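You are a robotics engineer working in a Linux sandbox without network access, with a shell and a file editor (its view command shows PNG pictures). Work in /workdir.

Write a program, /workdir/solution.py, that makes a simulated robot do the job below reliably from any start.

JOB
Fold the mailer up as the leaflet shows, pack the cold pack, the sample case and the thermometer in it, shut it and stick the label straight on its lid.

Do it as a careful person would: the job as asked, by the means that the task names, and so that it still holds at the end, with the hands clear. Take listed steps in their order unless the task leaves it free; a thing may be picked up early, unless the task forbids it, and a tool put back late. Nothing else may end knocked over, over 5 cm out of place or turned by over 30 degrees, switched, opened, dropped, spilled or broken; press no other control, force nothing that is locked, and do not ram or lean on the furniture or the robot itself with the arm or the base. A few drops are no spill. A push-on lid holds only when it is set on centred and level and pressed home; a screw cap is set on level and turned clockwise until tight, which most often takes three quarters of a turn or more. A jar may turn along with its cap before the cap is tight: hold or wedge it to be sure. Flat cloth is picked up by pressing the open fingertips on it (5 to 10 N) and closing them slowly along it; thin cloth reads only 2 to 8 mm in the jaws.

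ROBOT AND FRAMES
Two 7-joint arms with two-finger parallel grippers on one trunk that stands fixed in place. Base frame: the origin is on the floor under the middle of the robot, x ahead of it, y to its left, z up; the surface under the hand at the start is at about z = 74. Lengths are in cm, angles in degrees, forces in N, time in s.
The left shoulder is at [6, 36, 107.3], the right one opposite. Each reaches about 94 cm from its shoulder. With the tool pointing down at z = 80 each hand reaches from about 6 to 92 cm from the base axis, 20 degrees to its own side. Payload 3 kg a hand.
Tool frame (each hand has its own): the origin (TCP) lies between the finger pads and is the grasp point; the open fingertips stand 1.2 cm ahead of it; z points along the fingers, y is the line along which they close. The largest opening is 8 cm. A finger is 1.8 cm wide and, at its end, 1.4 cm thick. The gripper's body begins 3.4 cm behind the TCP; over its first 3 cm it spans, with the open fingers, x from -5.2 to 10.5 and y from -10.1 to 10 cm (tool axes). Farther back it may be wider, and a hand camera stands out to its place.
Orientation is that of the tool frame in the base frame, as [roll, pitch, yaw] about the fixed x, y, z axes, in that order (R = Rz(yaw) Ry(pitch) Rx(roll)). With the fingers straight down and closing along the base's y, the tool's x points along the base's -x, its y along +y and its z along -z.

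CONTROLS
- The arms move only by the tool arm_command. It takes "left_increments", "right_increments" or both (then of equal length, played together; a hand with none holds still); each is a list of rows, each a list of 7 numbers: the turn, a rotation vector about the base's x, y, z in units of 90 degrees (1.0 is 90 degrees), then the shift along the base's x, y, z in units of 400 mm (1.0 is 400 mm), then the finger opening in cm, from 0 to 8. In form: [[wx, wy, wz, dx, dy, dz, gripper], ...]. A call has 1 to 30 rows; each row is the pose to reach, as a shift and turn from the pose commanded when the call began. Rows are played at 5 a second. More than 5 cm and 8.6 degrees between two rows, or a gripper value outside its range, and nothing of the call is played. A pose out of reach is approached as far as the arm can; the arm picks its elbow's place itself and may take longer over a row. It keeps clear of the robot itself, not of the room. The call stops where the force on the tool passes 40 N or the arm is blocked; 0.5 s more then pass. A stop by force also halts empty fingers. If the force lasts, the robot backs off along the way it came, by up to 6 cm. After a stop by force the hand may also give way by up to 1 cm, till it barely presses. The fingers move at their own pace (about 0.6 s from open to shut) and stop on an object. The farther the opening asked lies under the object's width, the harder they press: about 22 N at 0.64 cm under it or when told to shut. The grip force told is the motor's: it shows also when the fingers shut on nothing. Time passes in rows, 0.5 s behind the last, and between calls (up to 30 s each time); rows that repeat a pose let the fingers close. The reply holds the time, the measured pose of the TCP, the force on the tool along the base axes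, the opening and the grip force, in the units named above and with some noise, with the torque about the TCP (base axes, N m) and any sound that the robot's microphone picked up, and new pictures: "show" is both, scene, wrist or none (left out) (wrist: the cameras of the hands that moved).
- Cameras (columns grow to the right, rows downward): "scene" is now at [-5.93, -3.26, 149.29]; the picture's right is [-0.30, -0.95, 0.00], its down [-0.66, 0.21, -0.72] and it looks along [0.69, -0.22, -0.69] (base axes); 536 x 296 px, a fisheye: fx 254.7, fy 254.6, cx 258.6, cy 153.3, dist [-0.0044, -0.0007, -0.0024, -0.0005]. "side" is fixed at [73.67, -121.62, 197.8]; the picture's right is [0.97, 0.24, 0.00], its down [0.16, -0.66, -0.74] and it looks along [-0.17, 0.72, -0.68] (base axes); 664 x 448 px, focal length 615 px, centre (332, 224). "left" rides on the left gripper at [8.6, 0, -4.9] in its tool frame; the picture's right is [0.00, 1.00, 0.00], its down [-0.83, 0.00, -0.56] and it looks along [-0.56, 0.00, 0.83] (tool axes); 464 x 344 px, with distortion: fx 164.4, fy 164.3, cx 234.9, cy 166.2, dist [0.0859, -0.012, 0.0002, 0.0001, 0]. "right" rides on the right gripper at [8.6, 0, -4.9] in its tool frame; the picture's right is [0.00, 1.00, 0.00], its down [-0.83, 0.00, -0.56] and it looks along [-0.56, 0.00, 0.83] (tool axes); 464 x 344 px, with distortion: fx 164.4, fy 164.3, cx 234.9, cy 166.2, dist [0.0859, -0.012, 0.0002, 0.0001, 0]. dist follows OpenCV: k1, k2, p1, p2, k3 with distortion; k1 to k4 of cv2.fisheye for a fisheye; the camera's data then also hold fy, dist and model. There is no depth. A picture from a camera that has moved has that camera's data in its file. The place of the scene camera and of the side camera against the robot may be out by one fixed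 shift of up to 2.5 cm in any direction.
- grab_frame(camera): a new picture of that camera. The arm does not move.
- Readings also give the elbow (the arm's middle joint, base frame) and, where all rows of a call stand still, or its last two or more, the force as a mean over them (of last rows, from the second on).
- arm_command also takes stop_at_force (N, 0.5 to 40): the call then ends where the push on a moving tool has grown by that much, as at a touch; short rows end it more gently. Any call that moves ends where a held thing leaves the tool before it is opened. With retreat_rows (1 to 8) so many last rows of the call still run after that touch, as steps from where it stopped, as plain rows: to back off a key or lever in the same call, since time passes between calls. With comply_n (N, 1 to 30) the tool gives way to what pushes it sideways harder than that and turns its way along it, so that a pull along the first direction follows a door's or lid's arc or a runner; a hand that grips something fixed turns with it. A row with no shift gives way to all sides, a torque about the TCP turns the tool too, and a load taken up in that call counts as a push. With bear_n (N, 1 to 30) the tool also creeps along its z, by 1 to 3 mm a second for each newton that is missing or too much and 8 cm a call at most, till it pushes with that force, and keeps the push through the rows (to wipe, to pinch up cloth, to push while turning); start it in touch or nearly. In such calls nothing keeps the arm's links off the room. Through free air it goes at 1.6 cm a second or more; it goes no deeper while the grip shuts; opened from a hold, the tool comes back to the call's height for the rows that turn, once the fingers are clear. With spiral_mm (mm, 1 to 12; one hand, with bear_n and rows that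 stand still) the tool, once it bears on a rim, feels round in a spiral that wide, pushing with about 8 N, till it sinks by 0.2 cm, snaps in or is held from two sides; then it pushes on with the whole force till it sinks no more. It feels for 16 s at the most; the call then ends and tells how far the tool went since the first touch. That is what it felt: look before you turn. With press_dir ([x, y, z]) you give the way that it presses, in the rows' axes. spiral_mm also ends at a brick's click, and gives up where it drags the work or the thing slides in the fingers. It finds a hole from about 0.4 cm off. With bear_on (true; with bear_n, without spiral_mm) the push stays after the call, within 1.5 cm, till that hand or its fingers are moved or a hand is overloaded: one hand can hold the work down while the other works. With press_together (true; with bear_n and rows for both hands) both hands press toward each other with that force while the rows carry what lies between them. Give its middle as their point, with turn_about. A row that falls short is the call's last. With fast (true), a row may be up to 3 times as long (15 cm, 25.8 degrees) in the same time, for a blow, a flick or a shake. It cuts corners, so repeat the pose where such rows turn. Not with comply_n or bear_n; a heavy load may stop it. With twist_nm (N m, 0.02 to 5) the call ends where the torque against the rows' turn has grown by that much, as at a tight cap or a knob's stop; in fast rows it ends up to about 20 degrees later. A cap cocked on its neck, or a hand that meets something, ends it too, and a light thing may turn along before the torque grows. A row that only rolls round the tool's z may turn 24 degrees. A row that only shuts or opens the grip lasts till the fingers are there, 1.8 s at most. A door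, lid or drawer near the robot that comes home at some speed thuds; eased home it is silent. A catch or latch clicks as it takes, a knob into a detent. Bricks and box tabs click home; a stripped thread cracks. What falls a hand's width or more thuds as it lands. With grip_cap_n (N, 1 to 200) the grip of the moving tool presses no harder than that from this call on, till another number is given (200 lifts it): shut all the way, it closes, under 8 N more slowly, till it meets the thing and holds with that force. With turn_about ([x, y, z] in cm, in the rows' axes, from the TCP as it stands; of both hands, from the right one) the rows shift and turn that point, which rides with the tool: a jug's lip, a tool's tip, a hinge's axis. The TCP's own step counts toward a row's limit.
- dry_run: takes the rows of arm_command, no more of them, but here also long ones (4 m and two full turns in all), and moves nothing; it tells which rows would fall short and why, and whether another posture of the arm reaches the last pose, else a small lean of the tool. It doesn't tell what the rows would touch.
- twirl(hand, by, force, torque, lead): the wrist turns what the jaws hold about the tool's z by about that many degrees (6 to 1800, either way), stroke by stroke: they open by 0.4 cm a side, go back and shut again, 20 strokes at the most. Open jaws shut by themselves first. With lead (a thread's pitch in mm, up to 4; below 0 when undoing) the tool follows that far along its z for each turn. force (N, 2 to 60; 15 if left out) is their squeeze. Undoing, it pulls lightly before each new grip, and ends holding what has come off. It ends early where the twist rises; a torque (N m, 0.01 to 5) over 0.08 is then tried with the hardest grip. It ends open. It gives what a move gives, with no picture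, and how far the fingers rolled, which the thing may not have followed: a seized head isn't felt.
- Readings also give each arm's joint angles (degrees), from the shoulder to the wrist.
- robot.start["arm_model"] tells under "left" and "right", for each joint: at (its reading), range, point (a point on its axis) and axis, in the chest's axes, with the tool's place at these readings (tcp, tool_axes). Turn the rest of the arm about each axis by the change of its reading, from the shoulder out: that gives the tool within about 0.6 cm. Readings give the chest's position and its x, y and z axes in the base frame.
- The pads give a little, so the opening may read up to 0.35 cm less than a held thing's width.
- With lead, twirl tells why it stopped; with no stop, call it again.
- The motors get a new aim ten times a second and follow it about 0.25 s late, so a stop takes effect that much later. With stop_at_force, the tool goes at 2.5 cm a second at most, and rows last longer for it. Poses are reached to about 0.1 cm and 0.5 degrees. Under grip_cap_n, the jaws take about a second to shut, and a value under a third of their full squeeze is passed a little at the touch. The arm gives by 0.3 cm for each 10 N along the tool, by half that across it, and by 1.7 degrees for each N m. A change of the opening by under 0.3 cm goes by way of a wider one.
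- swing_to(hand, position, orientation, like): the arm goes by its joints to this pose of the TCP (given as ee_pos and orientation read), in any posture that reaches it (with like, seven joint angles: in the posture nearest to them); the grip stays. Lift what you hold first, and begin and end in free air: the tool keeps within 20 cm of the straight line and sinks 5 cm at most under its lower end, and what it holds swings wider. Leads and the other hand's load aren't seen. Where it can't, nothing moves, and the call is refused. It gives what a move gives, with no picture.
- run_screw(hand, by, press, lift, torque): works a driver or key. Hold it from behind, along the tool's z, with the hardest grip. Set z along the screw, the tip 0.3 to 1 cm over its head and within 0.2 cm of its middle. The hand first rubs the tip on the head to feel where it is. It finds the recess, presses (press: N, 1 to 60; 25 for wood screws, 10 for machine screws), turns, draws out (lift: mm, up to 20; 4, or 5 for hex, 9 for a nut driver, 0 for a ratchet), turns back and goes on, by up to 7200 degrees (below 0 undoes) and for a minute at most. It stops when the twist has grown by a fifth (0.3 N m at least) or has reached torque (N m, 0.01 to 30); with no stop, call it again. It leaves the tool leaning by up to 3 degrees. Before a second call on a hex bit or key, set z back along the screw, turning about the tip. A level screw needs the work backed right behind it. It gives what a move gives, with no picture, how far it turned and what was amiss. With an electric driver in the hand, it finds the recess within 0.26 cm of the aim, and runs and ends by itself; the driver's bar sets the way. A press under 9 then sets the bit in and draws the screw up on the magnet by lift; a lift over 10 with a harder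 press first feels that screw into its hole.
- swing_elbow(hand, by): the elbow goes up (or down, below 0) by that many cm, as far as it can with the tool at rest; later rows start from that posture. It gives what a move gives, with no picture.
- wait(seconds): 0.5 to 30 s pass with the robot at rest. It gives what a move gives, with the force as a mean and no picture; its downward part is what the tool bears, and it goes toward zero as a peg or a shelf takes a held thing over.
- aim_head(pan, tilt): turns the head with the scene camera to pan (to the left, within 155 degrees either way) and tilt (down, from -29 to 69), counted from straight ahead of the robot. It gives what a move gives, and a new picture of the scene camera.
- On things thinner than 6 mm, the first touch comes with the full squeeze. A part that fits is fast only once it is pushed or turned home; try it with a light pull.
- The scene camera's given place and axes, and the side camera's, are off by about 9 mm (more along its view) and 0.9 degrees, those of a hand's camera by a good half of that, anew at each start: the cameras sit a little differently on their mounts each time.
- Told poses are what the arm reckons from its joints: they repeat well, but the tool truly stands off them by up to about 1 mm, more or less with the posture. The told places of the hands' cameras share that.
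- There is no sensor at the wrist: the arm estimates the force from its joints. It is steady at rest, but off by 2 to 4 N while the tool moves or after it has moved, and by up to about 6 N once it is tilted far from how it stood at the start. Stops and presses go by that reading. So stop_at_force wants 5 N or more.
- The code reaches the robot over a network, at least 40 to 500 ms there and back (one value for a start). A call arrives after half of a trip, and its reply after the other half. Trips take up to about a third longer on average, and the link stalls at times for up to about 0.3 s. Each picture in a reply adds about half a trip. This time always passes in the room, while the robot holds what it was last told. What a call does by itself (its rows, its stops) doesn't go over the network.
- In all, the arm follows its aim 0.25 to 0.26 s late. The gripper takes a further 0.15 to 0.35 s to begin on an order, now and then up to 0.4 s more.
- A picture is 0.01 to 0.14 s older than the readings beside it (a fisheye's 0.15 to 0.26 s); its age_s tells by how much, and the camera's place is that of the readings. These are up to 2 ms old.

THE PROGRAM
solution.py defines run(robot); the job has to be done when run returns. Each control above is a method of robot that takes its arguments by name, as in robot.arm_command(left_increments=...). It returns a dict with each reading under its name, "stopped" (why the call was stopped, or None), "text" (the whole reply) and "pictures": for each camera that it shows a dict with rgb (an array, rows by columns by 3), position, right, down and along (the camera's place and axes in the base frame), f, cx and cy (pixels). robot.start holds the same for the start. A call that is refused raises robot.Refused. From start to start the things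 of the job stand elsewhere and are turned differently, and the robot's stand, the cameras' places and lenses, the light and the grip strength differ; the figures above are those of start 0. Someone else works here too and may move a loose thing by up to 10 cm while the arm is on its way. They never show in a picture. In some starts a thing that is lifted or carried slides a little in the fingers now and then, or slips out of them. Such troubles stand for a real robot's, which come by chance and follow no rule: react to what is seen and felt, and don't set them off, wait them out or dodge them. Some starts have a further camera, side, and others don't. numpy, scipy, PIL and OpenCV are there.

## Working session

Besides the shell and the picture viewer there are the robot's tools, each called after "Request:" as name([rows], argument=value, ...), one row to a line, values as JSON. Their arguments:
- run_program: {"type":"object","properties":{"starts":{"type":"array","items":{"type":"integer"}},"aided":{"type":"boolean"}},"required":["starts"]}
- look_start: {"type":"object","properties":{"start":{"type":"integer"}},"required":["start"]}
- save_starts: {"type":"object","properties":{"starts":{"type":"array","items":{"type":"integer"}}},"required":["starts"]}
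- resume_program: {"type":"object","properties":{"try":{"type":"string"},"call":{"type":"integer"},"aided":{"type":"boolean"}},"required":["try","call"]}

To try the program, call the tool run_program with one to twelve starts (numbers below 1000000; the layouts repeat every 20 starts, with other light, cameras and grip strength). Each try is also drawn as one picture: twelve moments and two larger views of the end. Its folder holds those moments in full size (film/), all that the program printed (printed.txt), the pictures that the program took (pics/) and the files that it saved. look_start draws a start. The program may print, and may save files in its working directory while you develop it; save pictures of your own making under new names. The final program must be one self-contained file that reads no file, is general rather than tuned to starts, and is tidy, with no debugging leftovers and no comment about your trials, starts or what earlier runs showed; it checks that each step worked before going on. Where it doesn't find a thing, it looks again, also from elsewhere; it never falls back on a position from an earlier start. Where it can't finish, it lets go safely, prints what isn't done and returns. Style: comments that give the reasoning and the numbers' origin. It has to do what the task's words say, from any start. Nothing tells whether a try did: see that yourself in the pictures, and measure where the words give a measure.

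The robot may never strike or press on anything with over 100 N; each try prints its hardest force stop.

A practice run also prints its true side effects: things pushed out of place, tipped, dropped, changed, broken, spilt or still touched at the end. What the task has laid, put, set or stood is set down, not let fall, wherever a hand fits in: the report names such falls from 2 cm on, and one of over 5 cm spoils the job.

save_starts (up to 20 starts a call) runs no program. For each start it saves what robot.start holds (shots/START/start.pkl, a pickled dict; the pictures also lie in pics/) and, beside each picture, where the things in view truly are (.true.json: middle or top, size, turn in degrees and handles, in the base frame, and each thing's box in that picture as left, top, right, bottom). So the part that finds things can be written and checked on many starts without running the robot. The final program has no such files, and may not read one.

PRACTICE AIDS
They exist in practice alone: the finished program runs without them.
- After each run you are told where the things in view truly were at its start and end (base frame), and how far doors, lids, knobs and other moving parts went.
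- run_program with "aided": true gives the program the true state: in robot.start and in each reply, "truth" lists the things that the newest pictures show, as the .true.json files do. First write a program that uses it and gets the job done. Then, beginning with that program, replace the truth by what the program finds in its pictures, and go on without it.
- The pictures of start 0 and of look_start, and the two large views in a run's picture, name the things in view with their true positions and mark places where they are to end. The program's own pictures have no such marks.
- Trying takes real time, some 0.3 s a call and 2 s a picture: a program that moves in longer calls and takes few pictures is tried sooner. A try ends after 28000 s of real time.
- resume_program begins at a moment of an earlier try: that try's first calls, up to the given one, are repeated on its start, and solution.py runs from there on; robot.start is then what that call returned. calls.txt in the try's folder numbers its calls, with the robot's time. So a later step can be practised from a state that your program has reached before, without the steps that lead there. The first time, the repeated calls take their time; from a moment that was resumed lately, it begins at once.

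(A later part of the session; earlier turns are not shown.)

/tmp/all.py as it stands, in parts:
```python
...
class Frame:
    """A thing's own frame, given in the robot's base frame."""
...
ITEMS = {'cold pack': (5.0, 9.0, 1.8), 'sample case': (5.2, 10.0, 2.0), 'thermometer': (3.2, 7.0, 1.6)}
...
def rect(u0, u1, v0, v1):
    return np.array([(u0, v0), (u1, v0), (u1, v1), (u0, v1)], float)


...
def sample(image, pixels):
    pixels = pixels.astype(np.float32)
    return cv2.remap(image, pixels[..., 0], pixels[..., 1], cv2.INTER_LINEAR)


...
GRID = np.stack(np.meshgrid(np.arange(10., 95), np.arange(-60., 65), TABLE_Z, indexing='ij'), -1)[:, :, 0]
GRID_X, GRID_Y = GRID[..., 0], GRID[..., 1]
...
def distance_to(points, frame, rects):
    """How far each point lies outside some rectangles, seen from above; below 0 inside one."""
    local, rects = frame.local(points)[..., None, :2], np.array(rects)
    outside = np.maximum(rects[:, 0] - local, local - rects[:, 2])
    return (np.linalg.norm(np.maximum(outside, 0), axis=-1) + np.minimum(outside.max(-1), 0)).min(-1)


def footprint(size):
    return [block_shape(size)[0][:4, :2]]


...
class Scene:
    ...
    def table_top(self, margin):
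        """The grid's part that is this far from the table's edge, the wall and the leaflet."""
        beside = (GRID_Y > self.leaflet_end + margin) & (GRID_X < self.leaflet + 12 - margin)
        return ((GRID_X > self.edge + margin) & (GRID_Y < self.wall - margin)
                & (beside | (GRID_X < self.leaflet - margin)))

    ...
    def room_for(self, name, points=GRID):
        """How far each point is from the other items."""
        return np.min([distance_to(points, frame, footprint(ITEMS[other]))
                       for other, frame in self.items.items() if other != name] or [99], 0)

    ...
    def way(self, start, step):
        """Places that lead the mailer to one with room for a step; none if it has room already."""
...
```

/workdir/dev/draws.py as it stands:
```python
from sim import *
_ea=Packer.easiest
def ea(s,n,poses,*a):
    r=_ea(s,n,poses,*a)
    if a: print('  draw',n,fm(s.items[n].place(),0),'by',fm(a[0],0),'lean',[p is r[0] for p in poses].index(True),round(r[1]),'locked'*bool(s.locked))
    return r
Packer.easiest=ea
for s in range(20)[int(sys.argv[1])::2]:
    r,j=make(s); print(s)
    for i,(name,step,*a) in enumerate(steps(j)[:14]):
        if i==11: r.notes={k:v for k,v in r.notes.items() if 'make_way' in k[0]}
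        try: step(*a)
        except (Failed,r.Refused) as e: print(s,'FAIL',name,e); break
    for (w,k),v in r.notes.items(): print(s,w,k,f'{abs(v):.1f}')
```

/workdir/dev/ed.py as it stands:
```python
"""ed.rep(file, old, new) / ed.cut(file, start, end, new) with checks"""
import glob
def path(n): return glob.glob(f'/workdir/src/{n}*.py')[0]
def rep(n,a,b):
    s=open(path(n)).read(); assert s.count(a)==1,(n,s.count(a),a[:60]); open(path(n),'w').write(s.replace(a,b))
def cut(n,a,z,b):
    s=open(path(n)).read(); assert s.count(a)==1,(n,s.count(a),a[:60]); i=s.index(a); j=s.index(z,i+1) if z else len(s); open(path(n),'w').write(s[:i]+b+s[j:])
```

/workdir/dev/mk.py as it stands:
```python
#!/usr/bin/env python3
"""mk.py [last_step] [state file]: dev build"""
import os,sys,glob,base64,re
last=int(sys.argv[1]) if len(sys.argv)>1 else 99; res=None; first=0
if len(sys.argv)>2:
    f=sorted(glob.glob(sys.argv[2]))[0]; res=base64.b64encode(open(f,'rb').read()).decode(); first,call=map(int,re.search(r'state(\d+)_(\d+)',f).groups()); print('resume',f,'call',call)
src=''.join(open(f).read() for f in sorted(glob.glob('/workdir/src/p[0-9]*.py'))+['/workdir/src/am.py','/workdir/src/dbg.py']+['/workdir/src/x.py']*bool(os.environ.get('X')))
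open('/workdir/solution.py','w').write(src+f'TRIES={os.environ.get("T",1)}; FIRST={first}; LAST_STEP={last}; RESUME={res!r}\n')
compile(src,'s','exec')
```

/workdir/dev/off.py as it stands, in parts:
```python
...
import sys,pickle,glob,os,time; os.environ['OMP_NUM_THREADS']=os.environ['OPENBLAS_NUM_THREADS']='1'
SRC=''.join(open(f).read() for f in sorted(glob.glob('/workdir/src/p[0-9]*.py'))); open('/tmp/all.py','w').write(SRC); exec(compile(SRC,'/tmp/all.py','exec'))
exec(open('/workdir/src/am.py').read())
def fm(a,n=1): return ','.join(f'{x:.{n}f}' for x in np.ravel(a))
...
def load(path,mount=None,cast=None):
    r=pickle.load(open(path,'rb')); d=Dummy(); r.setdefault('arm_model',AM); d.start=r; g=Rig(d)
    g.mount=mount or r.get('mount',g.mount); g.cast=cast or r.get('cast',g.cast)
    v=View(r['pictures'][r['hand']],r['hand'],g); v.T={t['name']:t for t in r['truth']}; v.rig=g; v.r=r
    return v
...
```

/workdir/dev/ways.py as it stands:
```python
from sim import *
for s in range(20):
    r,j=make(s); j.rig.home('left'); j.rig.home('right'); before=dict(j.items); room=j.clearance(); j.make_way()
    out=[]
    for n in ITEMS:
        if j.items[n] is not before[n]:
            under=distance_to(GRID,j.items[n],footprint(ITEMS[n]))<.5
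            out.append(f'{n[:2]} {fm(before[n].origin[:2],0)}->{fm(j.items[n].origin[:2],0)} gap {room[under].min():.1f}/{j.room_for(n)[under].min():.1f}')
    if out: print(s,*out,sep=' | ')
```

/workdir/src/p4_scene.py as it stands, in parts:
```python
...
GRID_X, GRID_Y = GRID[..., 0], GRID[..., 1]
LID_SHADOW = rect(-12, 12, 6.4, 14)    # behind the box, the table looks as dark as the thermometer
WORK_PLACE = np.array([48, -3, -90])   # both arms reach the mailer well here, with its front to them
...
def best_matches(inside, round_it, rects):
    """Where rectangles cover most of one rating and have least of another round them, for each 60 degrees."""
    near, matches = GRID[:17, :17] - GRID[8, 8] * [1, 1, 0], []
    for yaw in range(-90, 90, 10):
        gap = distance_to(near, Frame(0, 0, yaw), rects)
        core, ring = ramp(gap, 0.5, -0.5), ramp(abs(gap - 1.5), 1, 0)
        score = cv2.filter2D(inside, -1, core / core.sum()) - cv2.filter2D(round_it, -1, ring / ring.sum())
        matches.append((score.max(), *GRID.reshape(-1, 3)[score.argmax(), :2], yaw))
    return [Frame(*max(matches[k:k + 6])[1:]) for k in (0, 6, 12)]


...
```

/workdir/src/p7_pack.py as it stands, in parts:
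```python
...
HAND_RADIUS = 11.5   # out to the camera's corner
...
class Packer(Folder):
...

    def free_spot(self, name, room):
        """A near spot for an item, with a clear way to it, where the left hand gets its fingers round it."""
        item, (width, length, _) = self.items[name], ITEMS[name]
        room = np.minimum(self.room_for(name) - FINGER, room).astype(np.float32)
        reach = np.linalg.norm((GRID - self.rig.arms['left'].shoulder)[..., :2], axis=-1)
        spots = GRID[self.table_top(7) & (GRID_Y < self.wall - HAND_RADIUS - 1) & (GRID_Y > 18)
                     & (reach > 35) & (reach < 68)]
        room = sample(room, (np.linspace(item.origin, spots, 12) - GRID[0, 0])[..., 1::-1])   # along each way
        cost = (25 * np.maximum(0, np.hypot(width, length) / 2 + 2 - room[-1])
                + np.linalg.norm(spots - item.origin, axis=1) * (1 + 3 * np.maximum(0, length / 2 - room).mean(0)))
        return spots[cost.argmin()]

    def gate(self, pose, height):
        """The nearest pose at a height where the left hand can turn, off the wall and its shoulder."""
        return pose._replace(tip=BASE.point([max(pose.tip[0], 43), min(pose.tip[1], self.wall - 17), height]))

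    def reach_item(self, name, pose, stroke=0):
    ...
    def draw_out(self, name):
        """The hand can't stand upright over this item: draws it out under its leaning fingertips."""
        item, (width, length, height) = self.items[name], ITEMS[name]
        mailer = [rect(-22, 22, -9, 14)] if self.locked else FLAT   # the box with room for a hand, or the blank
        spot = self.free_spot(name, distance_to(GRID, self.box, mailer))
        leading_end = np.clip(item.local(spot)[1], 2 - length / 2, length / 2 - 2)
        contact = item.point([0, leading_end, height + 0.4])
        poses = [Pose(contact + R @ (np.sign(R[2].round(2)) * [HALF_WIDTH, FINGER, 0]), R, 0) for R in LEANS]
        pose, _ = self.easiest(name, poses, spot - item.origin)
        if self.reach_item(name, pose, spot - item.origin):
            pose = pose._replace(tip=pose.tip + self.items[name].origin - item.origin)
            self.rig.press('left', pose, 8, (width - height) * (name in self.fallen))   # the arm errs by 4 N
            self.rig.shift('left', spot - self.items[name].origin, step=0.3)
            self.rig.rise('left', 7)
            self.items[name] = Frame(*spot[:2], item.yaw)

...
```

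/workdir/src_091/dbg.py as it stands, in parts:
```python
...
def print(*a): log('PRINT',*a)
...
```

```bash
cd /workdir/dev; cat > e.py <<'E'
from ed import *
cut('p7','    def free_spot(','    def gate(','''    def free_spot(self, name, room):
        """A near spot for an item, with a clear way to it, where the left hand gets its fingers round it."""
        item = self.items[name]
        reach = np.linalg.norm((GRID - self.rig.arms['left'].shoulder)[..., :2], axis=-1)
        spots = GRID[self.table_top(7) & (GRID_Y < self.wall - HAND_RADIUS - 1) & (GRID_Y > 18)
                     & (reach > 35) & (reach < 68)]
        ways = (np.linspace(item.origin, spots, 12) - GRID[0, 0])[..., 1::-1]
        outline = np.uint8(distance_to(PATCH, Frame(0, 0, item.yaw), footprint(ITEMS[name])) < 0.5)
        to_card, to_items = (sample(cv2.erode(np.full(room.shape, gaps, np.float32), outline), ways)
                             for gaps in (room, self.room_for(name)))
        # The card only pushes an item along, but another item leaves no room for a finger (3 cm).
        cost = (10 * np.maximum(0, 2 - to_card[-1]) + 40 * np.maximum(0, 3.2 - to_items[-1])
                + np.linalg.norm(spots - item.origin, axis=1) * (1 + 3 * np.maximum(0, 1 - to_items).mean(0)))
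        return spots[cost.argmin()]

''')
rep('p7',"[rect(-22, 22, -9, 14)]","[rect(-25, 25, -9, 14)]")
rep('p4',"LID_SHADOW = ","PATCH = GRID[:17, :17] - GRID[8, 8] * [1, 1, 0]   # a piece of grid round the origin that holds any item\nLID_SHADOW = ")
rep('p4',"    near, matches = GRID[:17, :17] - GRID[8, 8] * [1, 1, 0], []\n","    matches = []\n")
rep('p4',"distance_to(near, Frame(0, 0, yaw), rects)","distance_to(PATCH, Frame(0, 0, yaw), rects)")
E
python3 e.py; python3 draws.py 0 > /tmp/a.txt & python3 draws.py 1 > /tmp/b.txt; wait; cat /tmp/a.txt /tmp/b.txt | grep -vE '^[0-9]+$'; python3 ways.py
```

```text
  draw sample case 46,45,-59 by 0,-5,0 lean 5 5 locked
  draw sample case 43,44,91 by 9,-4,0 lean 0 5 locked
  draw cold pack 34,32,127 by 8,-0,0 lean 2 2 
  draw thermometer 44,47,-26 by 0,-7,0 lean 6 7 locked
  draw sample case 38,40,101 by 4,0,0 lean 2 3 locked
  draw sample case 39,44,85 by 2,-4,0 lean 5 5 locked
  draw thermometer 50,47,38 by 0,-7,0 lean 1 4 locked
  draw thermometer 62,43,110 by -0,-3,0 lean 1 3 locked
  draw thermometer 28,22,90 by 13,5,0 lean 2 2 
  draw sample case 30,34,149 by 11,0,0 lean 2 2 locked
  draw cold pack 38,47,113 by 8,-7,0 lean 6 8 locked
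  draw thermometer 37,34,62 by 4,-0,0 lean 2 2 locked
  draw thermometer 44,44,95 by -0,-4,0 lean 5 5 locked
  draw sample case 34,32,-101 by 6,-0,0 lean 2 2 
  draw sample case 29,49,-103 by 12,-9,0 lean 7 11 locked
  draw thermometer 27,38,59 by 14,0,0 lean 2 2 locked
  draw sample case 35,39,-167 by 6,0,0 lean 2 2 locked
  draw thermometer 26,40,-44 by 15,-0,0 lean 5 5 locked
  draw sample case 30,25,161 by 11,5,0 lean 2 2 locked
  draw thermometer 58,44,-56 by 0,-4,0 lean 1 3 locked
  draw thermometer 45,44,-53 by 0,-4,0 lean 5 5 locked
0 | th 54,23->64,28 gap 2.0/3.5
1 | sa 40,28->41,29 gap -1.4/7.7
2 | co 57,34->56,39 gap 2.5/3.5 | sa 69,26->72,26 gap 2.0/7.2
3 | th 39,21->41,30 gap 2.5/6.2
4 | th 42,27->41,33 gap 2.2/4.6
5 | co 48,36->60,40 gap 2.2/4.0 | sa 34,32->41,40 gap -2.5/9.3 | th 58,29->70,32 gap 3.0/3.7
6 | sa 44,35->45,34 gap -1.5/3.1
7 | co 56,30->58,30 gap 2.2/23.5
8 | co 34,32->41,35 gap -4.5/3.4 | sa 51,38->58,37 gap 2.1/6.9
10 | th 56,26->61,26 gap 2.6/6.7
12 | co 48,34->57,37 gap 2.2/4.1
14 | sa 60,22->64,26 gap 2.0/3.6
15 | sa 65,24->67,26 gap 2.0/3.3
16 | th 28,22->58,32 gap 2.2/3.8
17 | sa 54,25->59,30 gap 2.6/3.2
18 | sa 56,30->62,36 gap 2.0/16.6
19 | sa 60,30->59,40 gap 1.6/3.3
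```

```bash
cd /workdir/dev; sed 's#/workdir/src/p\[0-9\]#/workdir/src_091/p[0-9]#' off.py > /tmp/off.py; mkdir -p /tmp/o91; cp /tmp/off.py sim.py lay.py model.py ways.py /tmp/o91/; cd /tmp/o91; python3 ways.py; cd /workdir/dev; cat > t.py <<'E'
from off import *
for run in ('092_start108','092_start101','086_start68','081_start46','086_start65'):
  last=None
  for f in sorted(glob.glob(f'/workdir/runs/{run}/k*.pkl'))[9:50]:
    r=pickle.load(open(f,'rb')); T={t['name']:t for t in r['truth']}
    if not all(n in T for n in ITEMS): continue
    s=' '.join(n[:2]+' '+fm([*T[n]['centre'][:2],T[n]['yaw']],0) for n in ITEMS if n in T)
    if s!=last: print(run,f[-7:-4],s,'box',fm([*T['mailer']['centre'][:2],T['mailer']['yaw']],0))
    last=s
E
python3 t.py
```

```text
0 | th 54,23->61,29 gap 2.4/2.1
1 | sa 40,28->41,35 gap 0.5/1.7
2 | co 57,34->61,33 gap 1.6/2.3 | sa 69,26->73,26 gap 3.0/6.0
3 | th 39,21->39,21 gap -3.0/13.0
4 | th 42,27->42,34 gap 2.6/3.6
5 | co 48,36->48,36 gap -6.4/1.5 | sa 34,32->41,30 gap -5.0/1.5 | th 58,29->60,38 gap 2.0/6.4
6 | sa 44,35->45,36 gap 0.5/1.8
7 | co 56,30->58,32 gap 3.0/23.2
8 | co 34,32->41,32 gap -6.4/6.4 | sa 51,38->58,38 gap 2.4/7.6
10 | th 56,26->61,27 gap 2.6/5.7
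12 | co 48,34->48,39 gap 0.5/0.4
14 | sa 60,22->64,29 gap 4.5/2.3
15 | sa 65,24->68,29 gap 5.0/1.6
16 | th 28,22->41,32 gap 1.5/1.7
17 | sa 54,25->54,34 gap 2.5/2.2
18 | sa 56,30->62,37 gap 2.6/16.6
19 | sa 60,30->61,39 gap 1.0/1.1
092_start108 010 co 34,32,127 sa 51,38,-67 th 44,47,-26 box 38,-4,-78
092_start108 012 co 34,32,127 sa 58,38,-67 th 44,47,-26 box 38,-4,-78
092_start108 013 co 40,32,126 sa 58,38,-67 th 44,47,-26 box 38,-4,-78
092_start108 014 co 41,32,126 sa 58,38,-67 th 44,47,-26 box 38,-4,-78
092_start108 045 co 43,32,125 sa 58,38,-67 th 44,47,-26 box 48,-3,-90
092_start108 046 co 44,25,-90 sa 58,38,-67 th 44,47,-26 box 48,-3,-90
092_start108 048 co 47,-8,-90 sa 58,38,-67 th 44,47,-26 box 48,-3,-90
092_start108 049 co 48,-8,-90 sa 58,38,-67 th 44,47,-26 box 48,-3,-90
092_start101 010 co 60,34,33 sa 40,28,-10 th 44,44,95 box 40,-2,-118
092_start101 014 co 60,34,33 sa 41,36,-10 th 44,44,95 box 40,-2,-118
092_start101 046 co 44,25,90 sa 41,36,-10 th 44,44,95 box 48,-3,-90
092_start101 047 co 44,25,89 sa 41,36,-10 th 44,44,95 box 48,-3,-90
092_start101 048 co 47,-8,90 sa 41,36,-10 th 44,44,95 box 48,-3,-90
092_start101 049 co 49,-8,90 sa 41,36,-10 th 44,44,95 box 48,-3,-90
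086_start68 010 co 34,32,127 sa 51,38,-67 th 44,47,-26 box 38,-4,-78
086_start68 012 co 34,32,127 sa 58,39,-67 th 44,47,-26 box 38,-4,-78
086_start68 013 co 41,32,125 sa 58,39,-67 th 44,47,-26 box 38,-4,-78
086_start68 014 co 68,32,125 sa 58,39,-67 th 44,47,-26 box 38,-4,-78
086_start68 046 co 44,26,90 sa 58,39,-67 th 44,47,-26 box 48,-2,-90
086_start68 048 co 47,-6,90 sa 58,39,-67 th 44,47,-26 box 48,-2,-90
086_start68 049 co 48,-7,90 sa 58,39,-67 th 44,47,-26 box 48,-2,-90
081_start46 010 co 64,28,-93 sa 44,35,-151 th 54,38,-83 box 52,-4,-109
081_start46 012 co 64,28,-93 sa 43,37,-151 th 54,38,-83 box 52,-4,-109
081_start46 045 co 44,25,90 sa 43,37,-151 th 54,38,-83 box 48,-3,-90
081_start46 047 co 47,-8,89 sa 43,37,-151 th 54,38,-83 box 48,-3,-90
081_start46 048 co 48,-8,90 sa 43,37,-151 th 54,38,-83 box 48,-3,-90
086_start65 010 co 48,36,-144 sa 34,32,-101 th 58,29,-161 box 37,-1,-85
086_start65 012 co 62,40,-144 sa 34,32,-101 th 58,29,-161 box 37,-1,-85
086_start65 013 co 62,40,-144 sa 41,32,-101 th 58,29,-161 box 37,-1,-85
086_start65 014 co 62,40,-144 sa 73,32,-101 th 58,29,-161 box 37,-1,-85
086_start65 015 co 62,40,-144 sa 73,32,-101 th 73,40,-162 box 37,-1,-85
086_start65 047 co 62,36,-144 sa 73,32,-101 th 73,40,-162 box 48,-2,-90
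086_start65 048 co 44,26,-90 sa 73,32,-101 th 73,40,-162 box 48,-2,-90
086_start65 050 co 47,-7,-90 sa 73,32,-101 th 73,40,-162 box 48,-2,-90
```

```bash
cd /workdir/dev; cat > e.py <<'E'
from ed import *
rep('p7',"def free_spot(self, name, room):","def free_spot(self, name, room, dragged=False):")
rep('p7','"""A near spot for an item, with a clear way to it, where the left hand gets its fingers round it."""','"""A near spot where the left hand gets its fingers round an item; a dragged one needs a clear way."""')
rep('p7',"""        cost = (10 * np.maximum(0, 2 - to_card[-1]) + 40 * np.maximum(0, 3.2 - to_items[-1])
                + np.linalg.norm(spots - item.origin, axis=1) * (1 + 3 * np.maximum(0, 1 - to_items).mean(0)))
""","""        cost = 10 * np.maximum(0, 2.5 - to_card[-1]) + 40 * np.maximum(0, 3.2 - to_items[-1])
        cost += np.linalg.norm(spots - item.origin, axis=1) * (1 + 3 * dragged * np.maximum(0, 1 - to_items).mean(0))
""")
rep('p7',"distance_to(GRID, self.box, mailer))","distance_to(GRID, self.box, mailer), dragged=True)")
E
python3 e.py; python3 ways.py & python3 draws.py 1 > /tmp/b.txt; python3 draws.py 0 > /tmp/a.txt; wait; cat /tmp/a.txt /tmp/b.txt | grep -vE '^[0-9]+$|lean [0125] [2-5] '; cd ..; T=5 dev/mk.py
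```

```text
0 | th 54,23->65,29 gap 3.0/3.4
1 | sa 40,28->71,32 gap 5.8/3.5
2 | co 57,34->56,39 gap 2.5/3.5 | sa 69,26->73,26 gap 3.0/7.9
3 | th 39,21->41,30 gap 2.5/6.2
4 | th 42,27->42,34 gap 2.6/3.6
5 | co 48,36->61,40 gap 3.0/3.4 | sa 34,32->73,32 gap 3.0/3.7 | th 58,29->55,34 gap -2.4/3.3
6 | sa 44,35->65,40 gap 11.5/3.7
7 | co 56,30->58,31 gap 2.6/23.3
8 | co 34,32->68,33 gap 2.8/4.2 | sa 51,38->58,39 gap 2.6/4.5
10 | th 56,26->61,26 gap 2.6/6.7
12 | co 48,34->57,38 gap 3.0/3.3
14 | sa 60,22->64,27 gap 2.8/3.3
15 | sa 65,24->68,27 gap 3.0/3.1
16 | th 28,22->58,33 gap 3.0/3.3
17 | sa 54,25->59,30 gap 2.6/3.2
18 | sa 56,30->62,37 gap 2.6/16.6
19 | sa 60,30->59,40 gap 1.6/3.3
  draw thermometer 44,47,-26 by 0,-7,0 lean 6 7 locked
  draw cold pack 38,47,113 by 8,-7,0 lean 6 8 locked
  draw sample case 29,49,-103 by 12,-9,0 lean 7 11 locked
```

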